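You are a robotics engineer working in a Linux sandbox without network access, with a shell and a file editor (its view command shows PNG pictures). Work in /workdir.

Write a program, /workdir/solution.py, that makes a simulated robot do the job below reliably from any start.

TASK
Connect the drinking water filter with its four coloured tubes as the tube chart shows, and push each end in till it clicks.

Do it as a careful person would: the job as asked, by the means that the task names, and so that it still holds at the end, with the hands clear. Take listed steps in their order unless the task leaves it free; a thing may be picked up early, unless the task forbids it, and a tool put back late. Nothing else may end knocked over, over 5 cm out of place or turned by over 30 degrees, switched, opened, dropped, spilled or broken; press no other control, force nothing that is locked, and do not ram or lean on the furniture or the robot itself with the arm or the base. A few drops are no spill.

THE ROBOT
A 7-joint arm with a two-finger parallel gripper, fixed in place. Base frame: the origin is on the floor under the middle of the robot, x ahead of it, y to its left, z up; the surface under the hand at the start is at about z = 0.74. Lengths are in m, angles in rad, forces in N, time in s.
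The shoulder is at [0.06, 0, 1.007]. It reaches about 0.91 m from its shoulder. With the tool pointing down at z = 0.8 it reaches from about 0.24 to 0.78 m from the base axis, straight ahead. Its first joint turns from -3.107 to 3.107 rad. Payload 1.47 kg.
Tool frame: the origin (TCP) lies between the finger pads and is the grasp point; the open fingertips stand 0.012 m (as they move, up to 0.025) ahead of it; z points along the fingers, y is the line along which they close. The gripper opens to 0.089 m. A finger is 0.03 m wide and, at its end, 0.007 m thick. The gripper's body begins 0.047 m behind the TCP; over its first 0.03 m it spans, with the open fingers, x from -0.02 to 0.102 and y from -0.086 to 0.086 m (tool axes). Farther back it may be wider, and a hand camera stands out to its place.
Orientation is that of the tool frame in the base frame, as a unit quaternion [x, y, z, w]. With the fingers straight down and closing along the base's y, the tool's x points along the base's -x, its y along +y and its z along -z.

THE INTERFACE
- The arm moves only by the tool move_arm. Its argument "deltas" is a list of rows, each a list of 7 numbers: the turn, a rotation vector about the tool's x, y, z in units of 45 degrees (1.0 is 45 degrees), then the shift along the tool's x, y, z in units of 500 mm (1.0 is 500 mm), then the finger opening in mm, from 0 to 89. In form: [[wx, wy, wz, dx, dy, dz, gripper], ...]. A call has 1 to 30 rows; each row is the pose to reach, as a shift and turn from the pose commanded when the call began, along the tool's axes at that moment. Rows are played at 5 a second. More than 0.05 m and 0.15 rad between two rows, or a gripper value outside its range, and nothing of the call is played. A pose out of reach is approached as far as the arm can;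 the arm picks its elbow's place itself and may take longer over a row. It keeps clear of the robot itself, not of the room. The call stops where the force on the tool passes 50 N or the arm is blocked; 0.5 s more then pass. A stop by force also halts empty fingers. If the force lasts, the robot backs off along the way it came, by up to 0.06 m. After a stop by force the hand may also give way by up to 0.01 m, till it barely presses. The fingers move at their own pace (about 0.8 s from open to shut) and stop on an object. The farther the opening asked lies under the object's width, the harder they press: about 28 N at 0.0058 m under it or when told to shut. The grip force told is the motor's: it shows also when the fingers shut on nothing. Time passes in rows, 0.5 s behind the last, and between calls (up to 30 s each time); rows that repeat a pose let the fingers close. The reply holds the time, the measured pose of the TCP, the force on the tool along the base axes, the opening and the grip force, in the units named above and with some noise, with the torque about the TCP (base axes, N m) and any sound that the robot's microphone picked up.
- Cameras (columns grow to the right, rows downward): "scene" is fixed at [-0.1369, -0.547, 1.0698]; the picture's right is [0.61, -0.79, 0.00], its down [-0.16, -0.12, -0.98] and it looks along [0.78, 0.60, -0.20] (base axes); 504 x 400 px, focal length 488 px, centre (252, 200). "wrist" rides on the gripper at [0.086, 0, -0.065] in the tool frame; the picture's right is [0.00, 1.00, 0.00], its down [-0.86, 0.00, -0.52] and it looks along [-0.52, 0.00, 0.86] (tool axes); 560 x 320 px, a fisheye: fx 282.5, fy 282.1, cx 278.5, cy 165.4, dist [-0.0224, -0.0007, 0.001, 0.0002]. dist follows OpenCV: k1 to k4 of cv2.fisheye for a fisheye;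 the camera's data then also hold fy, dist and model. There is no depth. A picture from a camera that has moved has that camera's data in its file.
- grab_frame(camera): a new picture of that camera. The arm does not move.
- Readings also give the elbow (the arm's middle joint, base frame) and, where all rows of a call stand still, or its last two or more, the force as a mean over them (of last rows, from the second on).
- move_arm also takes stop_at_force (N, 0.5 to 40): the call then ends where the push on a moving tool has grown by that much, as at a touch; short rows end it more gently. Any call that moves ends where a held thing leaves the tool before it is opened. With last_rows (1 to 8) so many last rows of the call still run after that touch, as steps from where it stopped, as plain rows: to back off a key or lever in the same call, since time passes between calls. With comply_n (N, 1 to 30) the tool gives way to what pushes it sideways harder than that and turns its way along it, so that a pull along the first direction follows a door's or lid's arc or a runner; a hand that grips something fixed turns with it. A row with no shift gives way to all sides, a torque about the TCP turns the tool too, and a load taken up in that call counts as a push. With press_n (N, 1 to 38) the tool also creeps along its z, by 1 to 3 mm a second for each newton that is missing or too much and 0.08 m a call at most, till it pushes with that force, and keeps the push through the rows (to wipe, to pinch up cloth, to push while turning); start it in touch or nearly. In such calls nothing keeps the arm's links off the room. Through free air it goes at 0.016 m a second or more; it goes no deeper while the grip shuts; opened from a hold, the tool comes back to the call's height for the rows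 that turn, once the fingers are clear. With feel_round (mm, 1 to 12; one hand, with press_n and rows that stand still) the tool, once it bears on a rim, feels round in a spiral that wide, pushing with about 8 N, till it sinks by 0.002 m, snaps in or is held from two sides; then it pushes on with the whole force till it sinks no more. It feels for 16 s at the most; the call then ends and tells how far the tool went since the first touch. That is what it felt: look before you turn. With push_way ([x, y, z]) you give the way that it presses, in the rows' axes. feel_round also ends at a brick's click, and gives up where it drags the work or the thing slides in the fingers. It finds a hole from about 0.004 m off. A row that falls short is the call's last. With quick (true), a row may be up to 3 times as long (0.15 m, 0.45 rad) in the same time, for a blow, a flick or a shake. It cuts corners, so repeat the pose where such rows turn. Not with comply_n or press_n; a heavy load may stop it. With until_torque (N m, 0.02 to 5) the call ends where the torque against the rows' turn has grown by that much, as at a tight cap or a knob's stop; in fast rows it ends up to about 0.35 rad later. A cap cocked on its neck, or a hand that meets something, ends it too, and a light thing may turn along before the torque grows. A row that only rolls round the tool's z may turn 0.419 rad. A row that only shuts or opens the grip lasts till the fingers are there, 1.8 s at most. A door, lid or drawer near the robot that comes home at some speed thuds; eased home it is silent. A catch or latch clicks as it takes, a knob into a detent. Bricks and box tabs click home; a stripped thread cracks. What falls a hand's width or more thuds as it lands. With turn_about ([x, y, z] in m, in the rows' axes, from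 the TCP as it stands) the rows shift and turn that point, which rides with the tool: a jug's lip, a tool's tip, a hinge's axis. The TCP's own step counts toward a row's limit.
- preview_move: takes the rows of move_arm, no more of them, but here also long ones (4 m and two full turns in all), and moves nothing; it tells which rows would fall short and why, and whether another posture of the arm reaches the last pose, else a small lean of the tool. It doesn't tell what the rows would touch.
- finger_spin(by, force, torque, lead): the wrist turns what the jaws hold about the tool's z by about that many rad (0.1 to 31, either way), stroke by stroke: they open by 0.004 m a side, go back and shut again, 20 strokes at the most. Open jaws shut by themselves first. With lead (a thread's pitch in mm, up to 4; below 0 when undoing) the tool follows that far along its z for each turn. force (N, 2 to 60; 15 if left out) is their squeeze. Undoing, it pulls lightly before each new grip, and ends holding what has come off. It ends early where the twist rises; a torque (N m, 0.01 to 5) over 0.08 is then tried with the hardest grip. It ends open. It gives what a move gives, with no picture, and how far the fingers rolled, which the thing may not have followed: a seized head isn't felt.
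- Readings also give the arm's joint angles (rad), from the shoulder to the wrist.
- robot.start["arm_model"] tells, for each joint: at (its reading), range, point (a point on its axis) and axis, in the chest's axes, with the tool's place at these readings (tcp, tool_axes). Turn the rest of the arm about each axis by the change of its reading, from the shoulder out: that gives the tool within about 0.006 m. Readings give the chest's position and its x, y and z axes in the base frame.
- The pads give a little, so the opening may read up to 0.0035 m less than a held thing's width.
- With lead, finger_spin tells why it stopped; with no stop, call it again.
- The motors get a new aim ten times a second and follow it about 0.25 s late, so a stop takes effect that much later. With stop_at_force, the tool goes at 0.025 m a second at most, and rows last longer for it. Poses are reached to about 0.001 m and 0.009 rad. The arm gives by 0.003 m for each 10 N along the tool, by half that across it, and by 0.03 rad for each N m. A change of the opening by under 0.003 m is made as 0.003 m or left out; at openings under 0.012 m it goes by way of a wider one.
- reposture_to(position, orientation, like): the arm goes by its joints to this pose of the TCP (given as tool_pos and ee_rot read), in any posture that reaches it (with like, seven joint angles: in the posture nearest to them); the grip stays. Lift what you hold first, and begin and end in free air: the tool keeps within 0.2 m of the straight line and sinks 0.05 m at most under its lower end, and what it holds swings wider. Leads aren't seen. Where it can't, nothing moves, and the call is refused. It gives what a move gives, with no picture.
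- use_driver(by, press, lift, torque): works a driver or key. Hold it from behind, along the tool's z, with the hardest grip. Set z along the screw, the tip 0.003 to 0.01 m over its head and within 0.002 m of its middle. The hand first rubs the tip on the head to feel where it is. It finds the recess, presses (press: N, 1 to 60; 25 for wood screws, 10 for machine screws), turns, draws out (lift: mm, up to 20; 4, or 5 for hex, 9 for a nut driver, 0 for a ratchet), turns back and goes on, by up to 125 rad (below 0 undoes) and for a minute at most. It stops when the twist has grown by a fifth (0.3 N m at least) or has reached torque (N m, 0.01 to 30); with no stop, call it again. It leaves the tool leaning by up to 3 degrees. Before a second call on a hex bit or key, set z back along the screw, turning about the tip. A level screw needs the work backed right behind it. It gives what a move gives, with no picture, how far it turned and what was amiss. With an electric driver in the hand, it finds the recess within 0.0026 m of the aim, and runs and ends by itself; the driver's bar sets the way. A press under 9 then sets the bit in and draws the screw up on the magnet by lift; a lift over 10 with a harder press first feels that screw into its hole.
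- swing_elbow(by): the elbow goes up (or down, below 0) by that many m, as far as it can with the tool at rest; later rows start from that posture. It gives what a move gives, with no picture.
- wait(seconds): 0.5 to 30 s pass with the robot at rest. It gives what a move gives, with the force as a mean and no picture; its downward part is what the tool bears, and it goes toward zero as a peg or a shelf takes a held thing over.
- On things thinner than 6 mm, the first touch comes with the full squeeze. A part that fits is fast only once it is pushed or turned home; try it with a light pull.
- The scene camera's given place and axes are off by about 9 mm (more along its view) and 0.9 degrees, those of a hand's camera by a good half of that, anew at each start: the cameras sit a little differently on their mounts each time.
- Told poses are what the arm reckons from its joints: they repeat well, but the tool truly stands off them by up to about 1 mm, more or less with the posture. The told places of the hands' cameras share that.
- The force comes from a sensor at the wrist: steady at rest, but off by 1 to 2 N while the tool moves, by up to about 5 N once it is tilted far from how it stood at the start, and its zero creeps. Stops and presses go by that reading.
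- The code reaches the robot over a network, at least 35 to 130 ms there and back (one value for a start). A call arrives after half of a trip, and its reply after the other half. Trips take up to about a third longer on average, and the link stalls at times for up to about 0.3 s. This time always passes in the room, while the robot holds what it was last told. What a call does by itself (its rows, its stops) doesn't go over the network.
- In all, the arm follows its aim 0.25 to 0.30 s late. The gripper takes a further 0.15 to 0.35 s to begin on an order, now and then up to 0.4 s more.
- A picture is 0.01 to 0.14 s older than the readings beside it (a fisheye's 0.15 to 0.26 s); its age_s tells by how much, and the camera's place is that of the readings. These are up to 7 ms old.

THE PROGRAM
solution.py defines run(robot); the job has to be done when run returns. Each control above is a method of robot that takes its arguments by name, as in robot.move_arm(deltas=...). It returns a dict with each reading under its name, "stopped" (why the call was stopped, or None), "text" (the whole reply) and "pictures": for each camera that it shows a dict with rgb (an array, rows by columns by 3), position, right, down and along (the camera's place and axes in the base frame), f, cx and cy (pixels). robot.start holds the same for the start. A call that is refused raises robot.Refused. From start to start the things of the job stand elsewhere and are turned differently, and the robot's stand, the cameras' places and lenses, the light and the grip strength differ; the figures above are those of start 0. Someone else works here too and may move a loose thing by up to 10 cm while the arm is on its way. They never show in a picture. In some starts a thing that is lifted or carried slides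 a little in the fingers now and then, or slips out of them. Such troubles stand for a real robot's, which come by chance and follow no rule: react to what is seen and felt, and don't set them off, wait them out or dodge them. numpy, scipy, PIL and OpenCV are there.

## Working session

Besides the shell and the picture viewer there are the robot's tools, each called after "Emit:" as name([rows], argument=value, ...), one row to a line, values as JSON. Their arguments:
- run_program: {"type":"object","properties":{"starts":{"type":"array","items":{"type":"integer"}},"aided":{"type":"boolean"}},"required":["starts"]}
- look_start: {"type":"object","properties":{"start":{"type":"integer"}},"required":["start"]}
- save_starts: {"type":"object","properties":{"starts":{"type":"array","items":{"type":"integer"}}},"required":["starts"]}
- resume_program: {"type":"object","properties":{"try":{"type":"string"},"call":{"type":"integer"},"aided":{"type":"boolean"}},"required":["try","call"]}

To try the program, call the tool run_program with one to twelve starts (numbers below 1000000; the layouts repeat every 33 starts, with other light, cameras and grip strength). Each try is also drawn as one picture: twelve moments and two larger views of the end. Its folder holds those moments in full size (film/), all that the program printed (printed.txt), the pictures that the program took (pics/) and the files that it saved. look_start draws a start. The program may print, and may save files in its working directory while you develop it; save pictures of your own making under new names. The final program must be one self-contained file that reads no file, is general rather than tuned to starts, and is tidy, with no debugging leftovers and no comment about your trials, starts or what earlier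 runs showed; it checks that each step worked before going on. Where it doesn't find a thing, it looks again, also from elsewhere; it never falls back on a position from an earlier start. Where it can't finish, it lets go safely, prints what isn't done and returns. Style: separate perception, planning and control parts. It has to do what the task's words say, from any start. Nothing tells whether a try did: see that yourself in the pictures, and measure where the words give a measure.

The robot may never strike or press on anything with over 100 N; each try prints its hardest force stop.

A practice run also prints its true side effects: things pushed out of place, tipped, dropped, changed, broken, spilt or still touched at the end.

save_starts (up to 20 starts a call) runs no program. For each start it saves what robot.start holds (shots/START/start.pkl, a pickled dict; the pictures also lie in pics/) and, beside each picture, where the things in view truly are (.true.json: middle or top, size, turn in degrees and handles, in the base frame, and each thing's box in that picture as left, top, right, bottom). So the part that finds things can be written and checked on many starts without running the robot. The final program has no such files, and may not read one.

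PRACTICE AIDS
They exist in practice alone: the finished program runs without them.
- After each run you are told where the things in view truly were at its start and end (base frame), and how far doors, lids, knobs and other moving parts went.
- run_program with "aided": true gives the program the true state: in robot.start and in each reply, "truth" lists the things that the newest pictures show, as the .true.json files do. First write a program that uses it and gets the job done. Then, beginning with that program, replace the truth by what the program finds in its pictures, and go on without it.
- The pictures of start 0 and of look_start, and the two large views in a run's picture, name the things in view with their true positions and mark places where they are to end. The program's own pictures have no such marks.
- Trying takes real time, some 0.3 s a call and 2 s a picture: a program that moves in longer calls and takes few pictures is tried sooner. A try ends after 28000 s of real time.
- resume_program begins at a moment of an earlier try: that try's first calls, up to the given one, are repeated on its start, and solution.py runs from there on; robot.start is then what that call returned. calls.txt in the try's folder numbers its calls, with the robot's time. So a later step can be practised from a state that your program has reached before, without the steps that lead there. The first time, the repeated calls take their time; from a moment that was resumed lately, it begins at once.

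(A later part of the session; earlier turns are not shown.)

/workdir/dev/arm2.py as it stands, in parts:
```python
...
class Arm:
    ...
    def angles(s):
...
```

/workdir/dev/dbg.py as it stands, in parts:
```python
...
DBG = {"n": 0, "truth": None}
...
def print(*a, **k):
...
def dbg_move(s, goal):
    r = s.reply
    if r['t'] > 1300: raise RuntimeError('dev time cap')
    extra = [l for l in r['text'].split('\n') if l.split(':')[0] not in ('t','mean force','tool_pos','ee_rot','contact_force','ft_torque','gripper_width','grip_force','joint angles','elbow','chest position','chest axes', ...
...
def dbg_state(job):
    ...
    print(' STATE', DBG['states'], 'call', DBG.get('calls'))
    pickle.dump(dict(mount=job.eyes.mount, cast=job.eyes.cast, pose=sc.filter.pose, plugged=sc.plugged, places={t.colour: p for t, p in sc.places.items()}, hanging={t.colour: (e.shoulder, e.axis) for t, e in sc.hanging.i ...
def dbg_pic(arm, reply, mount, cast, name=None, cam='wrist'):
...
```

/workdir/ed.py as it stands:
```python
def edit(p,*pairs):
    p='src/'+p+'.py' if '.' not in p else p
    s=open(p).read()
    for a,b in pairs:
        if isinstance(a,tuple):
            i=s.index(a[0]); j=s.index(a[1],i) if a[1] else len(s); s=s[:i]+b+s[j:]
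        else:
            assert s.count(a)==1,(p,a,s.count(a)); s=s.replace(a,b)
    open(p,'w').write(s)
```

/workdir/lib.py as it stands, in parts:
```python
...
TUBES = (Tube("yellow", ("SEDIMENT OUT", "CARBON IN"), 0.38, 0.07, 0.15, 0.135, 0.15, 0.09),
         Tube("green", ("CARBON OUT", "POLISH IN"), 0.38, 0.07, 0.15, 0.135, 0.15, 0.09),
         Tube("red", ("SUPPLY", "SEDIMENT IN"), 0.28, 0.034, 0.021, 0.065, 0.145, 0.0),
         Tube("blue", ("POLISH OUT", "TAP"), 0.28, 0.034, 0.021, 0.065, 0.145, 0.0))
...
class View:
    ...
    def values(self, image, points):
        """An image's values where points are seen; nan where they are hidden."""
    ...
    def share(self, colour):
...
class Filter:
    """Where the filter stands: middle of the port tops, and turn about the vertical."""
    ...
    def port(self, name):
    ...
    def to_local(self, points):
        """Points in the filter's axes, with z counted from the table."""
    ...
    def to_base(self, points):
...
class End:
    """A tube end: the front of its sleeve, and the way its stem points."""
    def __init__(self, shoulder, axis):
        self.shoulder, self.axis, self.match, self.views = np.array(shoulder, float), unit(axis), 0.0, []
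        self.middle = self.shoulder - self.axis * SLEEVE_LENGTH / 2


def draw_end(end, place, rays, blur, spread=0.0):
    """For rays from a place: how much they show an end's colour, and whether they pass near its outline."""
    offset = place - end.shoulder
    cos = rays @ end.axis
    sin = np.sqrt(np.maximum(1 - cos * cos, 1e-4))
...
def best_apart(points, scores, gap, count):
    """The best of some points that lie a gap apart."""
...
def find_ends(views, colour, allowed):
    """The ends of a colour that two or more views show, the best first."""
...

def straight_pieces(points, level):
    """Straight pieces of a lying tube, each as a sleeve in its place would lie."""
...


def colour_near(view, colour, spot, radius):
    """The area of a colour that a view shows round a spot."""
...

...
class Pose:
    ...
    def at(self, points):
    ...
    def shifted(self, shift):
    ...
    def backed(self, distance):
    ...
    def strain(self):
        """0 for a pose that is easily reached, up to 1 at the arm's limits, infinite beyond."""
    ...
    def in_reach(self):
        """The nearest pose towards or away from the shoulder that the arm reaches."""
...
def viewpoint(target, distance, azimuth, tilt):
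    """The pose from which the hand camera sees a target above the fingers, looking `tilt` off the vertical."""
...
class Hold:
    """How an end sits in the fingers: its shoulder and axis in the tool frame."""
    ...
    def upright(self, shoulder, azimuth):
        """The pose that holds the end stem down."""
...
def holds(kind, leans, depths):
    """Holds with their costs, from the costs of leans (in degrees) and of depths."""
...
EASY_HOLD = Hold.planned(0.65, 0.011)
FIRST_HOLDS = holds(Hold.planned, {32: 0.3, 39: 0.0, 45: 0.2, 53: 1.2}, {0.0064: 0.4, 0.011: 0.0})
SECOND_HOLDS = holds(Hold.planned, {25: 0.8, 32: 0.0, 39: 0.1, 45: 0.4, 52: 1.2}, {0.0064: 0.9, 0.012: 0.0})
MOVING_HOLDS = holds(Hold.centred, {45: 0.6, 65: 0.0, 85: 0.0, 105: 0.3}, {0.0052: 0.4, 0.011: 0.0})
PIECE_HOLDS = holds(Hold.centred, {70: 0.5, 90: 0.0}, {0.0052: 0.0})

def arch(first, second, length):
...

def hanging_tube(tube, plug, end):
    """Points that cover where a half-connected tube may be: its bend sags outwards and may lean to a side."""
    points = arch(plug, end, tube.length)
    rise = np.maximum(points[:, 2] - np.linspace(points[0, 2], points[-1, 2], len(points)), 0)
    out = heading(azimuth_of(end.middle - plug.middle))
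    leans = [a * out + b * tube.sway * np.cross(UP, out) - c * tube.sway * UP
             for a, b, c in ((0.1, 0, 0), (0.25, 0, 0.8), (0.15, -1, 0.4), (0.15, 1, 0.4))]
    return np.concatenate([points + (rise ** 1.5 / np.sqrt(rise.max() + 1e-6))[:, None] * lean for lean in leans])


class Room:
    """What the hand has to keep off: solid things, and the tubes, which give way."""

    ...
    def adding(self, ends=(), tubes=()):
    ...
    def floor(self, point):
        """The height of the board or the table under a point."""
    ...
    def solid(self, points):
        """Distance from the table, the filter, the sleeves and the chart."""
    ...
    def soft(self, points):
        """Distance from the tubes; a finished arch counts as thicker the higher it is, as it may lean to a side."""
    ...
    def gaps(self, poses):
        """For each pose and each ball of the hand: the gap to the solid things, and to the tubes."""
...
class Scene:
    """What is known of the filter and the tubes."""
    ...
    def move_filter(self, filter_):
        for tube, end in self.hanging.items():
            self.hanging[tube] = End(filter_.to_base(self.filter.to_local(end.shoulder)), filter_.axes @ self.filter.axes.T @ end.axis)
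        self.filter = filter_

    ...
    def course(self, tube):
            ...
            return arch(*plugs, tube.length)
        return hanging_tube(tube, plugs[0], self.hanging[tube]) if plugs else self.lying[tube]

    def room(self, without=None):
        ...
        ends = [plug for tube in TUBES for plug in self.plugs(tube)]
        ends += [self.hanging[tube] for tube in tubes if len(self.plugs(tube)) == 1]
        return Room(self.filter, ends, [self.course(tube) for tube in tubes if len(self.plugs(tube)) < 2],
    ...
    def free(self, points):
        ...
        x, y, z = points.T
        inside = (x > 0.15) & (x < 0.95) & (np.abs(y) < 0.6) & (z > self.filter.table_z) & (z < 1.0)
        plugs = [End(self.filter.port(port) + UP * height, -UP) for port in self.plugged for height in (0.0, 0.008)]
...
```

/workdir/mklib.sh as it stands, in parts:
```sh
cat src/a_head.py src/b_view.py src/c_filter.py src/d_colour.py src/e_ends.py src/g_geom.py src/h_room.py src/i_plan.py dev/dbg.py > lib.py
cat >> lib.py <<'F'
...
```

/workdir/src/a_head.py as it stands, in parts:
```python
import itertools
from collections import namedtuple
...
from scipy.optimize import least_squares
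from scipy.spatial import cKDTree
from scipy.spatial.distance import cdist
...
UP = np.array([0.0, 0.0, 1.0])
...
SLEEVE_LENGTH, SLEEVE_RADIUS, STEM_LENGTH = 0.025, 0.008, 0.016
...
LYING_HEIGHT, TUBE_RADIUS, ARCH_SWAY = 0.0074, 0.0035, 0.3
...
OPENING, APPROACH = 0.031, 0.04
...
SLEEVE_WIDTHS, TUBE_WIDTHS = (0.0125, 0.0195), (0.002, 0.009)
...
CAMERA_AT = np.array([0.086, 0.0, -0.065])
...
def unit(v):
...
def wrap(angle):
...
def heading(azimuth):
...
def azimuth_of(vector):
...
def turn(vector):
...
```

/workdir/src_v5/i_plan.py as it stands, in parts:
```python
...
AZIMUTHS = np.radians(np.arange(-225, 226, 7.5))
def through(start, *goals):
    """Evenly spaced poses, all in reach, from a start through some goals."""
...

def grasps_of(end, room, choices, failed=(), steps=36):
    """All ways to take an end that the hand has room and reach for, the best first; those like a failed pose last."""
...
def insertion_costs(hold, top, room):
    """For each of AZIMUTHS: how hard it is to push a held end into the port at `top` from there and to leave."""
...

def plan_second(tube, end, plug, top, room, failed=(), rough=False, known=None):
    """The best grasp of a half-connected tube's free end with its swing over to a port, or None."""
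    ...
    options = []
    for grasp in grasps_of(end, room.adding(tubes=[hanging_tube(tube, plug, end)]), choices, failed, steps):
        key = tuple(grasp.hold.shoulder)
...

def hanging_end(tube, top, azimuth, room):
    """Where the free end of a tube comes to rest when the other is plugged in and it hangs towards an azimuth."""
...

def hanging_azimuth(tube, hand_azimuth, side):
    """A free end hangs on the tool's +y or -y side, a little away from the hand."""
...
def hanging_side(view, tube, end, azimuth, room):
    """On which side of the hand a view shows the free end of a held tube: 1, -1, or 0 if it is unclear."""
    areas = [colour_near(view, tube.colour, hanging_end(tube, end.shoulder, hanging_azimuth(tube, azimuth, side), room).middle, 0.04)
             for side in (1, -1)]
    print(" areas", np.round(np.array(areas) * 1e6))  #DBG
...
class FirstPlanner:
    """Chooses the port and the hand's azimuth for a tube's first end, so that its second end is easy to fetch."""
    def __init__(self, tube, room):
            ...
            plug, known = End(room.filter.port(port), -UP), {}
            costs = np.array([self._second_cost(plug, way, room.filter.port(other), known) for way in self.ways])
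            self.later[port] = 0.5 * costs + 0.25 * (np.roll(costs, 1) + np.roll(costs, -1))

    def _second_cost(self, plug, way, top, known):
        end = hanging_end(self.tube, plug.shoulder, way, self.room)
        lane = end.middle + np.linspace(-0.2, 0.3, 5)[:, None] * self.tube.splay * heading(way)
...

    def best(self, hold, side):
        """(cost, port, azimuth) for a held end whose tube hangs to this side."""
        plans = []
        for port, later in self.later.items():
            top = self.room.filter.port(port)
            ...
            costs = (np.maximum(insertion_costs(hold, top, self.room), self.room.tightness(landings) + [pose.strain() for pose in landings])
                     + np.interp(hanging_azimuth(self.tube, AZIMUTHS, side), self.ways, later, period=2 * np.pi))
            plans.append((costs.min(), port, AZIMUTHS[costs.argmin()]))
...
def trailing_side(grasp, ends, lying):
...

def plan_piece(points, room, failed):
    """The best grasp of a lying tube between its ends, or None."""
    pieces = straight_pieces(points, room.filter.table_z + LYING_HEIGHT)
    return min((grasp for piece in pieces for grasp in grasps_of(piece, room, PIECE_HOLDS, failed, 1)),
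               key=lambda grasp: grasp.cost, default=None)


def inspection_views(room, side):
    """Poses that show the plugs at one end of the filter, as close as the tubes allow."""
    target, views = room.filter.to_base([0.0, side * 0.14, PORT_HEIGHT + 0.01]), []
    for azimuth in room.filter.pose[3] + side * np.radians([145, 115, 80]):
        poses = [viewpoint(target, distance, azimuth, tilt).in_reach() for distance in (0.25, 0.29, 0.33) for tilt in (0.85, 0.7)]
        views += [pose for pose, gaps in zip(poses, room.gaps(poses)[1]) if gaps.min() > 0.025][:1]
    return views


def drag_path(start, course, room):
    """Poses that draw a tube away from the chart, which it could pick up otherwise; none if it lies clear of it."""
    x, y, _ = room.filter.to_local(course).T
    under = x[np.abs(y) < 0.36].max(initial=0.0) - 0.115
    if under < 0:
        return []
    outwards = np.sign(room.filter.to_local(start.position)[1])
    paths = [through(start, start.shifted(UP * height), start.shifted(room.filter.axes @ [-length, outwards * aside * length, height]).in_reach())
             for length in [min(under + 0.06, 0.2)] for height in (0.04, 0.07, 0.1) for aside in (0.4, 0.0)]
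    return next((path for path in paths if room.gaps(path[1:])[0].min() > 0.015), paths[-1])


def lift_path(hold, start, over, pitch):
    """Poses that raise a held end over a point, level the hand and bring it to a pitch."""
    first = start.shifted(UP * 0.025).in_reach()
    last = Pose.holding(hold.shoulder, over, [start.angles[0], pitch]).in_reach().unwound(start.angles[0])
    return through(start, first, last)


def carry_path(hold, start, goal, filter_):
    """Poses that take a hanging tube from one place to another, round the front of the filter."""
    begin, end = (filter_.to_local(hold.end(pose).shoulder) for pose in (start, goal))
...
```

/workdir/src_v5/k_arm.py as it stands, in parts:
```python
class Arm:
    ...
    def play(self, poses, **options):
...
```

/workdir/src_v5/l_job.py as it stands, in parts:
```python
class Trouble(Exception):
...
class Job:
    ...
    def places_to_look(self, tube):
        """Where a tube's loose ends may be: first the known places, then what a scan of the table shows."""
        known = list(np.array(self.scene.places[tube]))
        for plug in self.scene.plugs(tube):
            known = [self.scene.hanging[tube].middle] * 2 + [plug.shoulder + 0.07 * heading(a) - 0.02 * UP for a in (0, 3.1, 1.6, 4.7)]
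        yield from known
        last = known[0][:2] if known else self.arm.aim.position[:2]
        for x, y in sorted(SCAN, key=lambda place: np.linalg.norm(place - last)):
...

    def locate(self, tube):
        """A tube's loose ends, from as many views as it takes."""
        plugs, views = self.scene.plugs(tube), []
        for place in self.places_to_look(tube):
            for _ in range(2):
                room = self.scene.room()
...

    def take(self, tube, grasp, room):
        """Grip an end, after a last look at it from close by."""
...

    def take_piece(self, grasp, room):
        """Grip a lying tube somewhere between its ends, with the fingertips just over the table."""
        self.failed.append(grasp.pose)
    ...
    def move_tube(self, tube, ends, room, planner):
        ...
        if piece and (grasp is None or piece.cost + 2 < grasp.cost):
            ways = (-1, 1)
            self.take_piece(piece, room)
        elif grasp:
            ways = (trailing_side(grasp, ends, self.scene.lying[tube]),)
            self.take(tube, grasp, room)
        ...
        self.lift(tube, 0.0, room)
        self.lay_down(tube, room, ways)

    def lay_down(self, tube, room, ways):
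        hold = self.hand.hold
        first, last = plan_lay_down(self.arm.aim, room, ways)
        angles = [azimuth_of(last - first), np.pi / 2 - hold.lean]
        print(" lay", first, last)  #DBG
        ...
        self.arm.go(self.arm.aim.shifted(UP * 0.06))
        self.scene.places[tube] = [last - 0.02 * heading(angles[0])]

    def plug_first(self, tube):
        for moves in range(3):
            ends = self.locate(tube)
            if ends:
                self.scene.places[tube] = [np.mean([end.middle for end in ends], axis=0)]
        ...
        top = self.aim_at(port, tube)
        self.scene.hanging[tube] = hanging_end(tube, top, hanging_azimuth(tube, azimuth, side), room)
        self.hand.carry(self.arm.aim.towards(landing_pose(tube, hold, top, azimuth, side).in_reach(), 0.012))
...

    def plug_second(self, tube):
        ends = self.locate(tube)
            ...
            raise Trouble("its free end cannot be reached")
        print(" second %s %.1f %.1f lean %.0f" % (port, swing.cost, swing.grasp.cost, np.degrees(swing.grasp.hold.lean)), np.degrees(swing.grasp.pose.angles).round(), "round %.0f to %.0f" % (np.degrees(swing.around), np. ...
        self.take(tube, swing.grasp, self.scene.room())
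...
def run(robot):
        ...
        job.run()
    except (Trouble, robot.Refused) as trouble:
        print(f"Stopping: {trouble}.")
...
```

```bash
cd /workdir && python3 - <<'E'
from ed import edit
edit('e_ends',
 (('def straight_pieces(','def colour_near('), '''def trace_tube(views, colour, top, allowed):
    """The middle line of a tube that rises from a port: what has its colour in all views that show it."""
    points = top + np.mgrid[-0.21:0.21:0.003, -0.21:0.21:0.003, -0.072:0.21:0.003].reshape(3, -1).T
    votes = np.zeros(len(points))
    for view in views:
        seen = view.values(cv2.dilate(view.share(colour), np.ones((3, 3))), points)
        possible = ~(seen < 0.5)
        points, votes = points[possible], (votes + (seen >= 0.5))[possible]
    points = points[(votes >= 2) & allowed(points)]
    middles = np.reshape([points[near].mean(0) for near in cKDTree(points).query_ball_point(points, 0.007)], (-1, 3))
    points = np.concatenate([[top + UP * 0.04], np.unique(np.round(middles / 0.003), axis=0) * 0.003])
    tree = cKDTree(points)
    labels = connected_components(tree.sparse_distance_matrix(tree, 0.03))[1]
    return points[labels == labels[0]][1:]


def straight_pieces(points):
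    """Straight pieces of a tube, each as a sleeve in its place would be."""
    pieces = []
    for centre in best_apart(points, np.zeros(len(points)), 0.015, 40):
        near = points[np.linalg.norm(points - centre, axis=1) < 0.02]
        if len(near) > 10:
            spreads, axes = np.linalg.eigh(np.cov(near.T))
            if spreads[1] < 0.0032 ** 2 and spreads[2] > 0.009 ** 2:
                pieces += [End(near.mean(0) + axis * SLEEVE_LENGTH / 2, axis) for axis in (axes[:, 2], -axes[:, 2])]
    return pieces


'''),
 ('''        self.middle = self.shoulder - self.axis * SLEEVE_LENGTH / 2

''','''        self.middle = self.shoulder - self.axis * SLEEVE_LENGTH / 2

    def moved(self, motion):
        """The same end after a rigid motion, given as a function of points."""
        return End(motion(self.shoulder), motion(self.shoulder + self.axis) - motion(self.shoulder))

'''))
edit('a_head',("from scipy.spatial import cKDTree","from scipy.sparse.csgraph import connected_components\nfrom scipy.spatial import cKDTree"))
edit('g_geom',
 ("{25: 0.8, 32: 0.0, 39: 0.1, 45: 0.4, 52: 1.2}","{25: 0.8, 32: 0.0, 39: 0.1, 45: 0.4, 52: 1.2, 60: 2.0, 68: 2.8}"),
 ("PIECE_HOLDS = holds(Hold.centred, {70: 0.5, 90: 0.0}, {0.0052: 0.0})","PIECE_HOLDS = holds(Hold.centred, {70: 0.5, 90: 0.0}, {0.0052: 0.0})\nLEG_HOLDS = holds(Hold.centred, {45: 0.0, 62: 0.0, 90: 0.0}, {0.014: 0.0})"))
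edit('h_room',
 (('def hanging_tube(','class Room'), '''def hanging_tube(tube, plug, end):
    """Points that cover where a half-connected tube is likely to be: two legs up to a bend that leans outwards."""
    out, t = heading(azimuth_of(end.middle - plug.middle)), np.linspace(0, 1, 24)[:, None]
    bends = [plug.shoulder + tube.reach * (out + lean * np.cross(UP, out)) + tube.rise * (1 - abs(lean)) * UP for lean in (-0.2, 0, 0.2)]
    legs = [(leg.shoulder - 0.033 * leg.axis, -0.18 * tube.length * leg.axis) for leg in (plug, end)]
    return np.concatenate([(1 - t * t) * foot + 2 * t * (1 - t) * way + t * t * bend for foot, way in legs for bend in bends])


Hanging = namedtuple("Hanging", "end course")


'''),
 ('''        for tube, end in self.hanging.items():
            self.hanging[tube] = End(filter_.to_base(self.filter.to_local(end.shoulder)), filter_.axes @ self.filter.axes.T @ end.axis)
''','''        def motion(points):
            return filter_.to_base(self.filter.to_local(points))

        self.hanging = {tube: Hanging(end.moved(motion), motion(course)) for tube, (end, course) in self.hanging.items()}
'''),
 ("return hanging_tube(tube, plugs[0], self.hanging[tube]) if plugs else self.lying[tube]","return self.hanging[tube].course if plugs else self.lying[tube]"),
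 ("ends += [self.hanging[tube] for tube","ends += [self.hanging[tube].end for tube"),
 ("& (z < 1.0)","& (z < 1.03)"))
edit('i_plan',
 ('''def grasps_of(''','''def loop_views(target, start, room):
    """Three poses, far off and far apart, that show all of a half-connected tube."""
    poses = [viewpoint(target, distance, azimuth, tilt) for azimuth in AZIMUTHS[::3]
             for distance, tilt in ((0.35, 0.05), (0.35, 0.35), (0.35, 0.65), (0.41, 0.65))]
    poses = [pose for pose, solid, soft in zip(poses, *room.gaps(poses)) if pose.strain() < 0.9 and min(solid.min(), soft.min()) > 0.04]
    triples = np.array(list(itertools.combinations(range(len(poses)), 3)), int).reshape(-1, 3)
    if not len(triples):
        return []
    a, b, c = unit([pose.at(CAMERA_AT) - target for pose in poses])[triples.T]
    first, _, last = np.array([pose.angles[0] for pose in poses])[triples.T]
    travel = last - first + np.minimum(np.abs(first - start.angles[0]), np.abs(last - start.angles[0]))
    best = triples[np.argmax(np.minimum(np.linalg.norm(np.cross(b - a, c - a), axis=1), 0.55) - 0.03 * travel)]
    poses = [poses[i] for i in best]
    return poses if abs(poses[0].angles[0] - start.angles[0]) < abs(poses[2].angles[0] - start.angles[0]) else poses[::-1]


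def grasps_of('''),
 ("def plan_second(tube, end, plug, top, room, failed=(), rough=False, known=None):","def plan_second(hanging, plug, top, room, failed=(), rough=False, known=None):"),
 ("grasps_of(end, room.adding(tubes=[hanging_tube(tube, plug, end)]), choices, failed, steps)","grasps_of(hanging.end, room.adding(tubes=[hanging.course]), choices, failed, steps)"),
 (('def hanging_end(','def hanging_azimuth('),'''def expected_hanging(tube, top, azimuth, room, splayed=True):
    """How a tube comes to rest when one end is plugged in and the other hangs towards an azimuth.

    A free end that is set down beyond the board stays at the board's edge.
    """
    for aside in tube.aside + splayed * tube.splay * np.linspace(0, 0.8, 15):
        shoulder = top + aside * heading(azimuth) - UP * tube.drop
        if room.floor(shoulder - 0.01 * heading(azimuth)) == room.filter.table_z:
            break
    shoulder[2] = max(shoulder[2], room.floor(shoulder) + STEM_LENGTH)
    end = End(shoulder, -UP + (6 * (aside - tube.aside) - 0.2) * heading(azimuth))
    return Hanging(end, hanging_tube(tube, End(top, -UP), end))


'''),
 ("hanging_end(tube, end.shoulder, hanging_azimuth(tube, azimuth, side), room).middle, 0.04)\n             for side","expected_hanging(tube, end.shoulder, way, room, False).end.middle, 0.04)\n             for way in (hanging_azimuth(tube, azimuth, 1), hanging_azimuth(tube, azimuth, -1))]\n#X"),
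 ("\n#X in (1, -1)]",""),
 (('        end = hanging_end(self.tube','    def best(self, hold'),'''        hanging = expected_hanging(self.tube, plug.shoulder, way, self.room)
        lane = hanging.end.middle + np.linspace(-0.2, 0.3, 5)[:, None] * self.tube.splay * heading(way)
        gap = self.room.solid(np.concatenate([lane + UP * 0.012, lane + UP * 0.04])).min() - SLEEVE_RADIUS
        if gap < 0.004 or self.room.solid(hanging.course).min() < 0.002:
            return 30.0
        plan = plan_second(hanging, plug, top, self.room.adding([plug]), rough=True, known=known)
        spread = np.linalg.norm((hanging.end.shoulder - plug.shoulder)[:2]) - self.tube.aside
        return 20.0 if plan is None else min(plan.cost, 20.0) + 2 * max(1 - gap / 0.02, 0) + 25 * spread

'''),
 ("self.later[port] = 0.5 * costs + 0.25 * (np.roll(costs, 1) + np.roll(costs, -1))",
  "self.later[port] = sum(weight * np.roll(costs, shift) for shift, weight in enumerate((0.06, 0.22, 0.44, 0.22, 0.06), -2))"),
 (('def plan_piece(','def inspection_views('),'''def plan_piece(points, room, failed):
    """The best grasp of a lying tube between its ends, rather far from its middle, or None."""
    level = np.column_stack([points[:, :2], np.full(len(points), room.filter.table_z + LYING_HEIGHT)])
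    grasps = [grasp._replace(cost=grasp.cost + 30 * max(0.06 - np.linalg.norm(piece.middle - level.mean(0)), 0))
              for piece in straight_pieces(level) for grasp in grasps_of(piece, room, PIECE_HOLDS, failed, 1)]
    return min(grasps, key=lambda grasp: grasp.cost, default=None)


def plan_leg(hanging, room, failed):
    """The best grasp of a half-connected tube at or near its free end, or None."""
    end, course = hanging
    grasps = grasps_of(end, room.adding(tubes=[course]), MOVING_HOLDS, failed)[:1]
    for piece in straight_pieces(course):
        if np.linalg.norm(piece.middle - end.middle) < 0.1 and piece.axis @ (end.middle - piece.middle) > 0:
            rest = course[np.linalg.norm(course - piece.middle, axis=1) > 0.025]
            grasps += grasps_of(piece, room.adding([end], [rest]), LEG_HOLDS, failed, 18)[:1]
    return min(grasps, key=lambda grasp: grasp.cost + 15 * np.linalg.norm(grasp.end.middle - end.middle), default=None)


def plan_swivel(hanging, plug, way, later, room):
    """How to turn a plug in its port for its tube to hang a better way: the hand's azimuths before and after, or None."""
    taking = insertion_costs(EASY_HOLD, plug.shoulder, room.adding([hanging.end], [hanging.course]))
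    turning = insertion_costs(EASY_HOLD, plug.shoulder, room)
    plans = [(np.inf, None)]
    for sense in (1, -1):
        for steps in range(1, 17):
            angle = sense * steps * (AZIMUTHS[1] - AZIMUTHS[0])
            passing = plug.shoulder + turn(UP * angle) @ (hanging.end.middle - plug.shoulder)
            if room.solid(np.append(passing[:2], max(passing[2], room.filter.table_z + 0.03))) < 0.004:
                break
            for first in range(max(0, -sense * steps), len(AZIMUTHS) - max(0, sense * steps)):
                cost = taking[first] + turning[first + sense * np.arange(steps + 1)].max() + later(way + angle)
                plans.append((cost + 3 * np.exp(-(angle / 0.45) ** 2) + 0.3 * abs(angle), (AZIMUTHS[first], AZIMUTHS[first] + angle)))
    return min(plans, key=lambda plan: plan[0])[1]


'''),
 ('''                     + np.interp(hanging_azimuth(self.tube, AZIMUTHS, side), self.ways, later, period=2 * np.pi))''',
  '''                     + self.second_cost(port, hanging_azimuth(self.tube, AZIMUTHS, side)))'''),
 ("for port, later in self.later.items():","for port in self.tube.ports:"),
 ('''    def best(self, hold, side):''','''    def second_cost(self, port, way):
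        """How hard the second end is to fetch when the tube hangs this way from a port."""
        return np.interp(way, self.ways, self.later[port], period=2 * np.pi)

    def best(self, hold, side):'''),
 ("self._second_cost(plug, way, room","self._rate(plug, way, room"),("def _second_cost(","def _rate("),
)
edit('l_job',
 ('''        known = list(np.array(self.scene.places[tube]))
        for plug in self.scene.plugs(tube):
            known = [self.scene.hanging[tube].middle] * 2 + [plug.shoulder + 0.07 * heading(a) - 0.02 * UP for a in (0, 3.1, 1.6, 4.7)]
        yield from known
''','''        known = list(np.array(self.scene.places[tube]))
        yield from known
'''),
 ('''    def locate(self, tube):
        """A tube's loose ends, from as many views as it takes."""
        plugs, views = self.scene.plugs(tube), []
        for place in self.places_to_look(tube):
''','''    def locate(self, tube, places, views=()):
        """A tube's loose ends, from as many views of some places as it takes."""
        plugs, views = self.scene.plugs(tube), list(views)
        for place in places:
'''),
 ("ends = self.locate(tube)\n            if ends:","ends = self.locate(tube, self.places_to_look(tube))\n            if ends:"),
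 ('''    def take(self, tube, grasp, room):''','''    def trace(self, tube):
        """See how a half-connected tube runs, and where its free end is."""
        (plug,), room, (end, course) = self.scene.plugs(tube), self.scene.room(), self.scene.hanging[tube]
        target = (plug.shoulder + course.mean(0)) / 2
        views = [self.eyes.look_from(pose, room, [plug]) for pose in loop_views(target, self.arm.aim, room)]
        course = trace_tube(views, tube.colour, plug.shoulder, self.scene.free)
        print(" traced", len(views), len(course))  #DBG
        if len(course) < 30:
            raise Trouble("it is not where it was plugged in")
        places = [end.middle for end in find_ends(views, tube.colour, self.scene.free)[:1]] + [course[course[:, 2].argmin()], end.middle]
        self.scene.hanging[tube] = Hanging(End(places[0] - UP * SLEEVE_LENGTH / 2, -UP), course)
        ends = self.locate(tube, places, views)
        if not ends:
            raise Trouble("its free end was not found")
        self.scene.hanging[tube] = Hanging(ends[0], course[np.linalg.norm(course - ends[0].middle, axis=1) > 0.02])
        return self.scene.hanging[tube]

    def take(self, tube, grasp, room):'''),
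 ('''    def take_piece(self, grasp, room):
        """Grip a lying tube somewhere between its ends, with the fingertips just over the table."""''',
  '''    def take_piece(self, grasp, room):
        """Grip a tube somewhere between its ends."""'''),
 ('''            ways = (-1, 1)
            self.take_piece(piece, room)
''','''            ways, lead = (-1, 1), azimuth_of(piece.end.middle - self.scene.lying[tube].mean(0)) - piece.pose.angles[0]
            self.take_piece(piece, room)
'''),
 ("ways = (trailing_side(grasp, ends, self.scene.lying[tube]),)","ways, lead = (trailing_side(grasp, ends, self.scene.lying[tube]),), 0.0"),
 ("self.lay_down(tube, room, ways)","self.lay_down(tube, room, ways, lead)"),
 ('''    def lay_down(self, tube, room, ways):
''','''    def lay_down(self, tube, room, ways, lead):
        """Draw a hanging tube along the table and let it go; the hand moves `lead` off its own azimuth."""
'''),
 ("angles = [azimuth_of(last - first), np.pi / 2 - hold.lean]","angles = [wrap(azimuth_of(last - first) - lead), np.pi / 2 - hold.lean]"),
 ("self.scene.places[tube] = [last - 0.02 * heading(angles[0])]","self.scene.places[tube] = [last - (0.02 + 0.1 * abs(np.sin(lead))) * unit(last - first)]"),
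 ("self.scene.hanging[tube] = hanging_end(tube, top,","self.scene.hanging[tube] = expected_hanging(tube, top,"),
 (('    def plug_second(','        print(" second'),'''    def rearrange(self, tube, hanging, port):
        """Bring a half-connected tube's free end to where it is easier to take."""
        room, plug = self.scene.room(without=tube), End(self.scene.filter.port(port), -UP)
        later = functools.partial(FirstPlanner(tube, room).second_cost, port)
        way = azimuth_of((hanging.course.mean(0) if tube.splay else hanging.end.middle) - plug.shoulder)
        goal = expected_hanging(tube, plug.shoulder, way, room, splayed=hanging.end.axis[2] < -0.45)
        shift = goal.end.shoulder - hanging.end.shoulder
        grasp = plan_leg(hanging, room, self.failed) if tube.splay and later(way) < 12 and np.linalg.norm(shift[:2]) > 0.03 else None
        print(" rearrange way %.0f later %.1f" % (np.degrees(way), later(way)), shift.round(3), grasp and (round(grasp.cost, 1), grasp.end is hanging.end, np.degrees(grasp.pose.angles).round()))  #DBG
        if grasp:
            self.lift_over(tube, grasp, shift)
            self.scene.hanging[tube] = goal
        elif azimuths := plan_swivel(hanging, plug, way, later, room):
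            print(" swivel", np.degrees(azimuths))  #DBG
            self.swivel(tube, plug.shoulder, *azimuths)
        else:
            raise Trouble("its free end cannot be reached")

    def lift_over(self, tube, grasp, shift):
        """Lift a free end over whatever holds it, and let it go just over another place."""
        if grasp.end is self.scene.hanging[tube].end:
            self.take(tube, grasp, self.scene.room())
        else:
            self.take_piece(grasp, self.scene.room())
        start = self.arm.aim
        poses = [start.shifted(offset).in_reach() for offset in (UP * 0.075, shift * [1, 1, 0] + UP * 0.075, shift + UP * 0.008)]
        self.hand.carry(through(start, *poses) + poses[-1:], careful=True)
        self.hand.draw_back()

    def swivel(self, tube, top, before, after):
        """Turn a plugged end in its port."""
        poses = [EASY_HOLD.upright(top + UP * 0.003, azimuth) for azimuth in np.linspace(before, after, 2 + int(abs(after - before) / 0.06))]
        if not self.arm.travel(poses[0].backed(APPROACH), self.scene.room()):
            raise Trouble("the hand does not get to its plug")
        self.hand.close_on(End(top, -UP), poses[0], -poses[0].frame[:, 2], SLEEVE_WIDTHS)
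        self.arm.play(poses + poses[-1:] * 3, until_torque=0.4)
        swing, (end, course) = turn(UP * (self.arm.pose.angles[0] - before)), self.scene.hanging[tube]
        self.scene.hanging[tube] = Hanging(end.moved(lambda point: top + swing @ (point - top)), top + (course - top) @ swing.T)
        self.hand.draw_back()

    def plug_second(self, tube):
        (plug,), (first, port) = self.scene.plugs(tube), sorted(tube.ports, key=lambda port: port not in self.scene.plugged)
        top = self.scene.filter.port(port)
        for changes in range(3):
            hanging = self.trace(tube)
            swing = plan_second(hanging, plug, top, self.scene.room(without=tube), self.failed)
            print(" cost", swing and (round(swing.cost, 1), round(swing.grasp.cost, 1)))  #DBG
            dbg_state(self)  #DBG
            if swing and swing.cost < 8 + 5 * changes:
                break
            self.rearrange(tube, hanging, first)
        else:
            raise Trouble("its free end does not hang well enough to be taken")
'''),
)
edit('a_head',("import itertools","import functools\nimport itertools"))
edit('dev/dbg.py',("hanging={t.colour: (e.shoulder, e.axis) for t, e in sc.hanging.items()}","hanging={t.colour: (e.shoulder, e.axis, c) for t, (e, c) in sc.hanging.items()}"),
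 ("raise RuntimeError('dev time cap')","raise Cap()"),("if r['t'] > 1300","if r['t'] > CAP"),("DBG = {","CAP = 1300\nclass Cap(Exception): pass\nDBG = {"))
edit('l_job',("    except (Trouble, robot.Refused) as trouble:","    except Cap: return print('Stopping: cap', job.undone())  #DBG\n    except (Trouble, robot.Refused) as trouble:"))
E
sh mklib.sh; sed -n '/def hanging_side/,/^class First/p' src/i_plan.py; python3 t21.py; cat mock.py | head -70
```

```text
def hanging_side(view, tube, end, azimuth, room):
    """On which side of the hand a view shows the free end of a held tube: 1, -1, or 0 if it is unclear."""
    areas = [colour_near(view, tube.colour, expected_hanging(tube, end.shoulder, way, room, False).end.middle, 0.04)
             for way in (hanging_azimuth(tube, azimuth, 1), hanging_azimuth(tube, azimuth, -1))]
    print(" areas", np.round(np.array(areas) * 1e6))  #DBG
    return int(np.sign(areas[0] - areas[1])) if max(areas) > 3 * min(areas) + 6e-5 else 0


class FirstPlanner:
yellow [0.59, 0, 0.8163, 0] ways [0, 15, 30]
  SEDIMENT OUT 30 30 30 30 30 30 30 30 30 30 30 28 23 11  6  6 11 23 28 28 26 28 29 30
  CARBON IN    30 28 22 10  4  2  4 10 21 21 12  8 12 23 28 30 30 30 30 30 30 30 30 30
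   side 1 5.6 CARBON IN 172.0 way 58.0
   side -1 3.8 CARBON IN -45.0 way 70.0
green [0.59, 0, 0.8163, 0] ways [0, 15, 30]
  CARBON OUT   30 30 30 30 30 30 30 30 30 30 28 23 11  5  5  9 16 20 21 23 27 29 30 30
  POLISH IN    28 24 22 22 24 28 29 27 23 20 16 10  7  7 13 23 29 30 30 30 30 30 30 30
   side 1 14.7 CARBON OUT -68.0 way 178.0
   side -1 7.3 POLISH IN 75.0 way 190.0
yellow [0.55, 0.05, 0.8163, 0.05] ways [0, 15, 30]
  SEDIMENT OUT 30 30 30 30 30 30 30 30 30 30 30 28 23 11  6  4  6 11 21 23 19 24 28 30
  CARBON IN    30 28 23 11  4  2  4 10 21 21 12  8 12 23 28 30 30 30 30 30 30 30 30 30
   side 1 4.1 CARBON IN 180.0 way 65.0
   side -1 3.0 CARBON IN -38.0 way 77.0
green [0.55, 0.05, 0.8163, 0.05] ways [0, 15, 30]
  CARBON OUT   30 30 30 30 30 30 30 30 30 30 28 23 11  6  5  9 16 20 21 23 27 29 30 30
  POLISH IN    28 24 22 22 22 24 27 27 23 21 19 16  9  5  6 12 23 29 30 30 30 30 30 30
   side 1 11.0 CARBON OUT -53.0 way 192.0
   side -1 5.2 POLISH IN 82.0 way 197.0
yellow [0.66, 0.1, 0.8163, 0] ways [0, 15, 30]
  SEDIMENT OUT 30 30 30 30 30 30 30 30 30 30 30 28 23 11  6  6 11 23 28 28 26 28 29 30
  CARBON IN    30 29 26 18  8  4  4 10 21 21 12  8 12 23 29 30 30 30 30 30 30 30 30 30
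   side 1 7.2 CARBON IN 180.0 way 65.0
   side -1 5.7 SEDIMENT OUT 105.0 way 220.0
green [0.66, 0.1, 0.8163, 0] ways [0, 15, 30]
  CARBON OUT   30 30 30 30 30 30 30 30 30 30 28 23 11  5  5  9 16 20 21 23 27 29 30 30
  POLISH IN    26 20 18 15 16 24 28 27 23 20 15  7  3  3 10 22 28 30 30 30 30 30 30 29
   side 1 13.6 POLISH IN -82.0 way 163.0
   side -1 8.4 POLISH IN 90.0 way 205.0
                0  1  3  4  6  7  9 10 12 13 15 16 18 19 21 22 24 25 27 28 30 31 33 34
import sys,json,pickle,io,contextlib,time,numpy as np
from scipy.spatial.transform import Rotation as Ro
import solution as S, kin
from solution import *
class Refused(Exception): pass
class Bot:
    Refused=Refused
    def __init__(s,n,log):
        s.st=pickle.load(open(f'shots/{n}/start.pkl','rb')); s.q=np.array(s.st['joint angles']); s.t=0; s.w=0.088; s.log=log; s.calls=0; s.pics=0
        x,R,_,_=kin.fk(s.q); s.cmd=(x,R); s.start=s.reply(''); s.job=None
    def reply(s,text,stopped=None):
        x,R,_,P=kin.fk(s.q)
        return dict(t=s.t,tool_pos=x,ee_rot=Ro.from_matrix(R).as_quat(),contact_force=[0,0,0],ft_torque=[0,0,0],gripper_width=s.w,grip_force=0,stopped=stopped,text=text,elbow=P[3],**{'joint angles':s.q.copy()})
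    def step(s,x,R):
        q=s.q
        for i in range(6):
            p,F,J,_=kin.fk(q); e=np.r_[x-p,cv2.Rodrigues(R@F.T)[0].ravel()]
            if np.abs(e).max()<2e-4: break
            W=np.ones(7)
            for k in range(3):
                dq=(W[:,None]*J.T)@np.linalg.solve(J@(W[:,None]*J.T)+1e-5*np.eye(6),e)*(0.5 if i==0 else 1)
                bad=(q+dq<kin.LIM[:,0])|(q+dq>kin.LIM[:,1])
                if not (bad&(W>0)).any(): break
                W[bad]=0
            q=np.clip(q+dq,kin.LIM[:,0],kin.LIM[:,1])
        s.q=q; p,F,J,P=kin.fk(q)
        return np.linalg.norm(x-p)<0.003 and np.linalg.norm(cv2.Rodrigues(R@F.T)[0])<0.04,P
    def move_arm(s,deltas,stop_at_force=None,**o):
        x0,R0=s.cmd; s.calls+=1; s.t+=0.7; px,pR=x0,R0; poses=[]; text=''
        for r in deltas:
            x=x0+R0@np.array(r[3:6])*0.5; R=R0@turn(np.array(r[:3])*np.pi/4)
            d=np.linalg.norm(x-px); assert d<0.0501 and np.linalg.norm(cv2.Rodrigues(R@pR.T)[0])<0.151,('row too long',d)
            s.t+=max(0.2,d/0.025 if stop_at_force else 0); ok,P=s.step(x,R); px,pR=x,R; poses.append(Pose(x,hand_angles(R)))
            s.log.posture(s.q,P)
            if not ok:
                text='out of reach'; s.log.note('OOR q %s'%s.q.round(1)); px,pR=kin.fk(s.q)[:2]; break
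        s.cmd=(px,pR); s.w=(0.006 if 'piece' in where(9) else 0.0167 if s.w>0.02 else s.w) if r[6]==0 else r[6]/1000; s.log.path(poses)
        return s.reply(text)
    def wait(s,seconds): s.t+=seconds; return s.reply('')
    def reposture_to(s,position,orientation,like):
        q0=s.q; s.q=np.array(like); x,R=np.array(position),Ro.from_quat(orientation).as_matrix(); p,F,_,_=kin.fk(s.q)
        for k in np.linspace(0.1,1,10): s.step(p+(x-p)*k,turn(cv2.Rodrigues(R@F.T)[0].ravel()*k)@F)
        s.cmd=(x,R); s.t+=1+np.abs(s.q-q0).max()/0.8; s.calls+=1; s.log.reps+=1
        return s.reply('')
def where(k=2):
    f=sys._getframe(1); n=[]
    while f:
        if f.f_code.co_filename.endswith('solution.py') and f.f_code.co_name not in('play','go','feel','follow','carry','look_from','<listcomp>','run','connect','connect_all','grip'): n.append(f.f_code.co_name)
        f=f.f_back
    return '/'.join(n[::-1][:k])
class Log:
    def __init__(s): s.notes={}; s.reps=0; s.job=None; s.tube=''
    def note(s,t,key=None,val=0):
        k=(s.tube,where(),key or t[:3])
        if k not in s.notes or val>s.notes[k][0]: s.notes[k]=(val,t)
    def posture(s,q,P):
        m=np.minimum(q-kin.LIM[:,0],kin.LIM[:,1]-q)
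        if m.min()<0.02: s.note('limit q%d'%(m.argmin()+1))
        if P[3][2]<1.0: s.note('elbow %.2f'%P[3][2],val=-P[3][2])
    def path(s,poses):
        j=s.job
        if not j or not j.scene: return
        w=where(); own=next((t for t in TUBES if t.colour==s.tube),None)
        room=j.scene.room(without=own if j.arm.opening==0 or 'insert' in w else None); so,sf=room.gaps(poses)
        if so[:,PADS:].min()<0.002 or so.min()<-0.003 and 'take' not in w: s.note('solid %.0f'%(so.min()*1000),val=-so.min())
        if sf.min()<-0.002 and 'first/take' not in w and 'move_tube' not in w and 'first/lift' not in w: s.note('soft %.0f ball %d'%(sf.min()*1000,sf.min(0).argmin()),'soft',val=-sf.min())
def trial(n,seed=0,verbose=False):
    rng=np.random.default_rng(seed*100+n); log=Log(); bot=Bot(n,log); T={}
    for c in('scene','wrist'):
        for t in json.load(open(f'shots/{n}/pics/000_{c}.true.json'))['things']: T[(t['name'],tuple(t['centre']))]=t
```

```bash
cd /workdir && python3 - <<'E'
from ed import edit
edit('i_plan',("self.later[port] = sum(weight * np.roll(costs, shift) for shift, weight in enumerate((0.06, 0.22, 0.44, 0.22, 0.06), -2))","self.later[port] = 0.5 * costs + 0.25 * (np.roll(costs, 1) + np.roll(costs, -1))"))
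E
sh mklib.sh; python3 - <<'E'
from lib import *
for pose in ([0.59,0,0.8163,0],[0.66,0.1,0.8163,0]):
  sc=Scene(Filter(pose)); sc.plugged|=set(TUBES[0].ports); tube=TUBES[1]; room=sc.room(without=tube)
  plug=End(sc.filter.port('POLISH IN'),-UP); top=sc.filter.port('CARBON OUT')
  for w in range(135,256,15):
    h=expected_hanging(tube,plug.shoulder,np.radians(w),room)
    s=''
    for rough in (True,False):
        p=plan_second(h,plug,top,room.adding([plug]),rough=rough)
        s+=' | '+(str(p) if p is None else '%.1f g%.1f lean %.0f %s round %.0f to %.0f'%(p.cost,p.grasp.cost,np.degrees(p.grasp.hold.lean),np.degrees(p.grasp.pose.angles).round(),np.degrees(p.around),np.degrees(p.azimuth)))
    print(w,'r %.0f'%(np.linalg.norm((h.end.shoulder-plug.shoulder)[:2])*1000),'solid %.0f'%(room.solid(h.course).min()*1000),s)
print(SECOND_HOLDS[3][0].lean,SECOND_HOLDS[3][1])
E
```

```text
135 r 70 solid 33  | 82.9 g0.8 lean 32 [135. -43.   0.] round -209 to -158 | 3.6 g1.1 lean 39 [-141.  -42.   14.] round 151 to -90
150 r 70 solid 33  | 71.2 g0.2 lean 32 [127. -43.  -5.] round -224 to -158 | 3.4 g0.9 lean 39 [-111.  -38.   14.] round 136 to -90
165 r 70 solid 33  | 6.7 g0.2 lean 32 [-88. -29.  13.] round 121 to -82 | 2.8 g0.6 lean 39 [-96. -38.  14.] round 121 to -90
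180 r 70 solid 33  | 6.1 g0.3 lean 32 [-93. -33.  13.] round 106 to -82 | 2.1 g0.4 lean 39 [-91. -40.  15.] round 106 to -90
195 r 70 solid 33  | 5.7 g0.3 lean 32 [-98. -37.  12.] round 91 to -82 | 2.1 g0.8 lean 39 [-96. -44.  14.] round 91 to -90
210 r 70 solid 33  | 5.2 g0.3 lean 32 [-104.  -40.   10.] round 76 to -82 | 2.4 g1.5 lean 39 [-92. -46.  12.] round 76 to -90
225 r 70 solid 27  | 1.5 g1.0 lean 32 [-155.  -43.   -5.] round 61 to -82 | 1.4 g0.9 lean 32 [-155.  -42.   -8.] round 61 to -82
240 r 91 solid 20  | 1.6 g1.3 lean 32 [-159.  -35.   -3.] round 46 to -112 | 1.6 g1.3 lean 32 [-159.  -35.   -3.] round 46 to -112
255 r 142 solid 11  | None | 2.9 g2.7 lean 39 [-166.  -34.   15.] round 31 to -150
135 r 70 solid 33  | 95.5 g0.2 lean 32 [158. -43.   5.] round -209 to -150 | 3.3 g0.6 lean 32 [-128.  -31.   13.] round 151 to -90
150 r 70 solid 33  | 73.0 g0.2 lean 32 [127. -43.  -5.] round -224 to -150 | 2.6 g0.3 lean 32 [-123.  -33.   13.] round 136 to -90
165 r 70 solid 33  | 2.2 g0.2 lean 32 [-108.  -33.   13.] round 121 to -90 | 2.1 g0.2 lean 32 [-118.  -35.   13.] round 121 to -90
180 r 70 solid 33  | 1.7 g0.2 lean 32 [-113.  -37.   12.] round 106 to -90 | 1.6 g0.2 lean 32 [-124.  -39.   11.] round 106 to -90
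195 r 70 solid 33  | 1.3 g0.2 lean 32 [-119.  -40.   10.] round 91 to -90 | 1.3 g0.2 lean 32 [-119.  -40.   10.] round 91 to -90
210 r 70 solid 33  | 1.0 g0.2 lean 32 [-127.  -43.    5.] round 76 to -90 | 1.0 g0.2 lean 32 [-115.  -42.    8.] round 76 to -90
225 r 70 solid 27  | 1.5 g0.9 lean 32 [-135.  -43.   -0.] round 61 to -90 | 1.5 g0.9 lean 32 [-135.  -43.   -0.] round 61 to -90
240 r 91 solid 20  | 3.0 g0.5 lean 32 [157. -33.  -5.] round 46 to 158 | 2.1 g1.8 lean 32 [-149.  -36.   -3.] round 46 to -98
255 r 142 solid 11  | None | 6.1 g3.7 lean 25 [176. -22.  14.] round 31 to 158
0.5585053606381855 0.0
```

```bash
cd /workdir && python3 - <<'E'
from ed import edit
edit('i_plan',("(SECOND_HOLDS[3:4], 18, 3)","(SECOND_HOLDS[3:6:2], 18, 8)"),("np.linspace(-0.2, 0.3, 5)[:, None]","np.linspace(-0.08, 0.35, 5)[:, None]"))
E
sh mklib.sh; time python3 t21.py;  sed -n '70,200p' mock.py
```

```text
yellow [0.59, 0, 0.8163, 0] ways [0, 15, 30]
  SEDIMENT OUT 30 30 30 28 25 28 30 30 30 30 30 30 23 10  4  4  4 11 21 22 22 28 30 30
  CARBON IN    30 30 23 10  3  2  2  9 23 23 10  4  4  4 11 24 30 30 30 30 30 30 30 30
   side 1 3.9 CARBON IN -75.0 way 170.0
   side -1 3.2 CARBON IN -53.0 way 62.0
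green [0.59, 0, 0.8163, 0] ways [0, 15, 30]
  CARBON OUT   30 30 30 30 30 30 30 30 30 24 11  4  4  4  4  8 17 21 21 23 28 30 30 30
  POLISH IN    28 24 22 22 19 18 23 24 18 11  6  4  2  3  3  3 10 23 30 30 30 30 30 30
   side 1 4.4 CARBON OUT -75.0 way 170.0
   side -1 2.6 POLISH IN 75.0 way 190.0
yellow [0.55, 0.05, 0.8163, 0.05] ways [0, 15, 30]
  SEDIMENT OUT 30 30 30 28 22 22 28 30 30 30 30 30 24 11  4  4  4 10 24 24 17 24 30 30
  CARBON IN    30 30 23 10  3  2  2  9 23 24 11  4  4  5 11 24 30 30 30 30 30 30 30 30
   side 1 3.0 CARBON IN 180.0 way 65.0
   side -1 2.5 CARBON IN -45.0 way 70.0
green [0.55, 0.05, 0.8163, 0.05] ways [0, 15, 30]
  CARBON OUT   30 30 30 30 30 30 30 30 30 24 11  4  4  4  4  4  8 17 21 23 28 30 30 30
  POLISH IN    28 24 22 22 18 17 25 28 20 13 10  9  5  4  4  4  4 11 24 30 30 30 30 30
   side 1 3.8 CARBON OUT -68.0 way 178.0
   side -1 3.8 POLISH IN 90.0 way 205.0
yellow [0.66, 0.1, 0.8163, 0] ways [0, 15, 30]
  SEDIMENT OUT 30 30 30 28 25 28 30 30 30 30 30 30 24 11  4  4  4 11 21 22 22 28 30 30
  CARBON IN    30 30 28 18  7  3  3 10 23 24 10  4  4  5 11 24 30 30 30 30 30 30 30 30
   side 1 4.2 CARBON IN -75.0 way 170.0
   side -1 4.2 SEDIMENT OUT 112.0 way 228.0
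green [0.66, 0.1, 0.8163, 0] ways [0, 15, 30]
  CARBON OUT   30 30 30 30 30 30 30 30 30 24 10  4  3  3  4  9 17 21 21 23 28 30 30 30
  POLISH IN    26 17 12 11 13 20 26 24 17  7  3  2  2  1  1  3 10 24 30 30 30 30 30 30
   side 1 3.6 POLISH IN -98.0 way 148.0
   side -1 2.0 POLISH IN 98.0 way 212.0
                0  1  3  4  6  7  9 10 12 13 15 16 18 19 21 22 24 25 27 28 30 31 33 34
        for t in json.load(open(f'shots/{n}/pics/000_{c}.true.json'))['things']: T[(t['name'],tuple(t['centre']))]=t
    T=list(T.values()); f=[t for t in T if 'filter' in t['name']]
    if not f: return
    F=Filter([*f[0]['centre'][:2],0.8163,np.radians(f[0]['yaw']+90)])
    ends={t.colour:[End(np.r_[e['centre'][:2],0.7474]+heading(np.radians(e['yaw']-90))*0.0054,heading(np.radians(e['yaw']-90))) for e in T if e['name']==t.colour+' tube end'] for t in TUBES}
    job=Job(bot); log.job=job
    class V: 
        def __init__(s): s.place=job.arm.pose.at(CAMERA_AT)
        def hide(s,*a): pass
    def look(self): bot.pics+=1; return V()
    Eyes.look=look; S.search_filter=lambda v:F; S.calibrate=lambda v,r:(np.zeros(6),F); S.white_balance=lambda v,f:1
    S.likely_places=lambda v,c,r,a:[np.mean([e.middle for e in ends[c]],0)]
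    def note(self,views):
        for t in TUBES:
            if not self.plugs(t): self.lying[t]=np.concatenate([arch(*ends[t.colour],t.length)+rng.normal(size=3)*[.001,.001,0] for _ in range(4)]+[np.linspace(e.shoulder,e.shoulder-0.03*e.axis,8) for e in ends[t.colour]])
    Scene.note=note
    def find(views,c,a):
        t=next(t for t in TUBES if t.colour==c)
        if job.scene.plugs(t):
            p=job.scene.plugs(t)[0]; h=job.scene.hanging[t]; e=hanging_end(t,p.shoulder,azimuth_of(h.shoulder-p.shoulder)+rng.normal()*0.25,job.scene.room()); R=[e]
        else: R=ends[c]
        for e in R: e.match=0.85; e.views=views
        return R
    S.find_ends=find; S.fit_end=lambda v,e,c,l=None:e; S.overlap=lambda e,p:1; S.patch_of=lambda *a:0; S.colour_near=lambda *a:0; S.plug_height=S.standing_height=lambda *a:0.0; S.refit_filter=lambda v,g,r:(F,5); S.search_filter=lambda v,z=0:F
    S.dbg_end=S.dbg_move=S.dbg_state=lambda *a,**k:0; Job.dbg_held=lambda *a:0; S.fit_held=lambda v,c,e,a:e
    Job.aim_at=lambda self,port,view:F.port(port)
    def find_hole(self,top,az): self.arm.go(self.hold.upright(top+UP*0.02,az)); self.arm.go(self.hold.upright(top,az)); bot.t+=15; self.arm.clicks=1
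    Hand.find_hole=find_hole
    def lay(self,tube,room,ways):
        h=self.hand.hold; ORIG['lay'](self,tube,room,ways); e=h.end(self.arm.pose); e=End(np.r_[e.shoulder[:2],0.7474],e.axis*[1,1,0])
        ends[tube.colour]=[e,End(e.shoulder+np.cross(UP,e.axis)*(0.15 if tube.splay else 0.07)*-ways[0],e.axis)]
    Job.lay_down=lay
    def connect(self,tube): log.tube=tube.colour; print('\n   ',tube.colour[0],end=' '); ORIG['connect'](self,tube)
    Job.connect=connect
    out=io.StringIO(); t0=time.time()
    with contextlib.redirect_stdout(out): job.run(); job.park()
    if verbose=='s':
        import re
        txt=out.getvalue(); L=[]
        parts=re.split(r'\n    ([rygb]) ',txt); L=list(zip(parts[1::2],parts[2::2]))
        o=[]
        for c,seg in L:
            p=re.findall(r'plan ([\d.]+) ([\d.]+)',seg); sc=re.findall(r'second [A-Z ]+ ([\d.]+)',seg); fi=re.findall(r'first ([A-Z ]+) (-?\d+)',seg)
            if p or sc: o.append('%s%s %s %s/%s%s'%(c,'m'*seg.count(' move '),''.join(w[0] for w in fi[-1][0].split())+fi[-1][1] if fi else '', '%.0f'%(float(p[-1][0])-float(p[-1][1])) if p else '', '%.0f'%float(sc[-1]) if sc else 'X','!'*seg.count('tube:')))
        soft={}
        for k,(v,t) in log.notes.items():
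            if k[2]=="soft": soft[k[0][0]]=max(soft.get(k[0][0],0),round(v*1000))
        print('%2d %.2f %5.2f t%4.0f d%d'%(n,*F.pose[:2],bot.t,len(job.scene.plugged)),' | '.join(o),soft,[t[:9] for k,(v,t) in log.notes.items() if k[2]!='soft'],flush=True); return
    print('==',n,'F',F.pose[:2],'t %.0f calls %d pics %d reps %d done %d cpu %.0f'%(bot.t,bot.calls,bot.pics,log.reps,len(job.scene.plugged),time.time()-t0))
    txt=out.getvalue()
    if verbose:
        import re
        txt=re.sub(r' +(areas|PLUGGED|inspect|h|push|reposture)\b.*\n','',txt); print(re.sub(' +',' ',txt.replace('\n   ','@').replace('\n',' |')).replace('@','\n  ').strip('\n'))
    else:
        for l in txt.split('\n'):
            if 'tube:' in l or ' move' in l: print('   ',l.strip())
    for k,(v,t) in log.notes.items(): print('    !',k[0],k[1],t)
ORIG=dict(lay=Job.lay_down,connect=Job.connect)
if __name__=='__main__':
    import os
    if os.environ.get('ORDER'): S.TUBES=TUBES=tuple(next(t for t in TUBES if t.colour[0]==c) for c in os.environ['ORDER'])
    if os.environ.get('SWAY'): S.ARCH_SWAY=float(os.environ['SWAY'])
    for n in sys.argv[2:]: trial(int(n),verbose={'v':True,'q':False,'s':'s'}[sys.argv[1]])
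real	0m6.951s
user	0m7.070s
sys	0m0.068s
```

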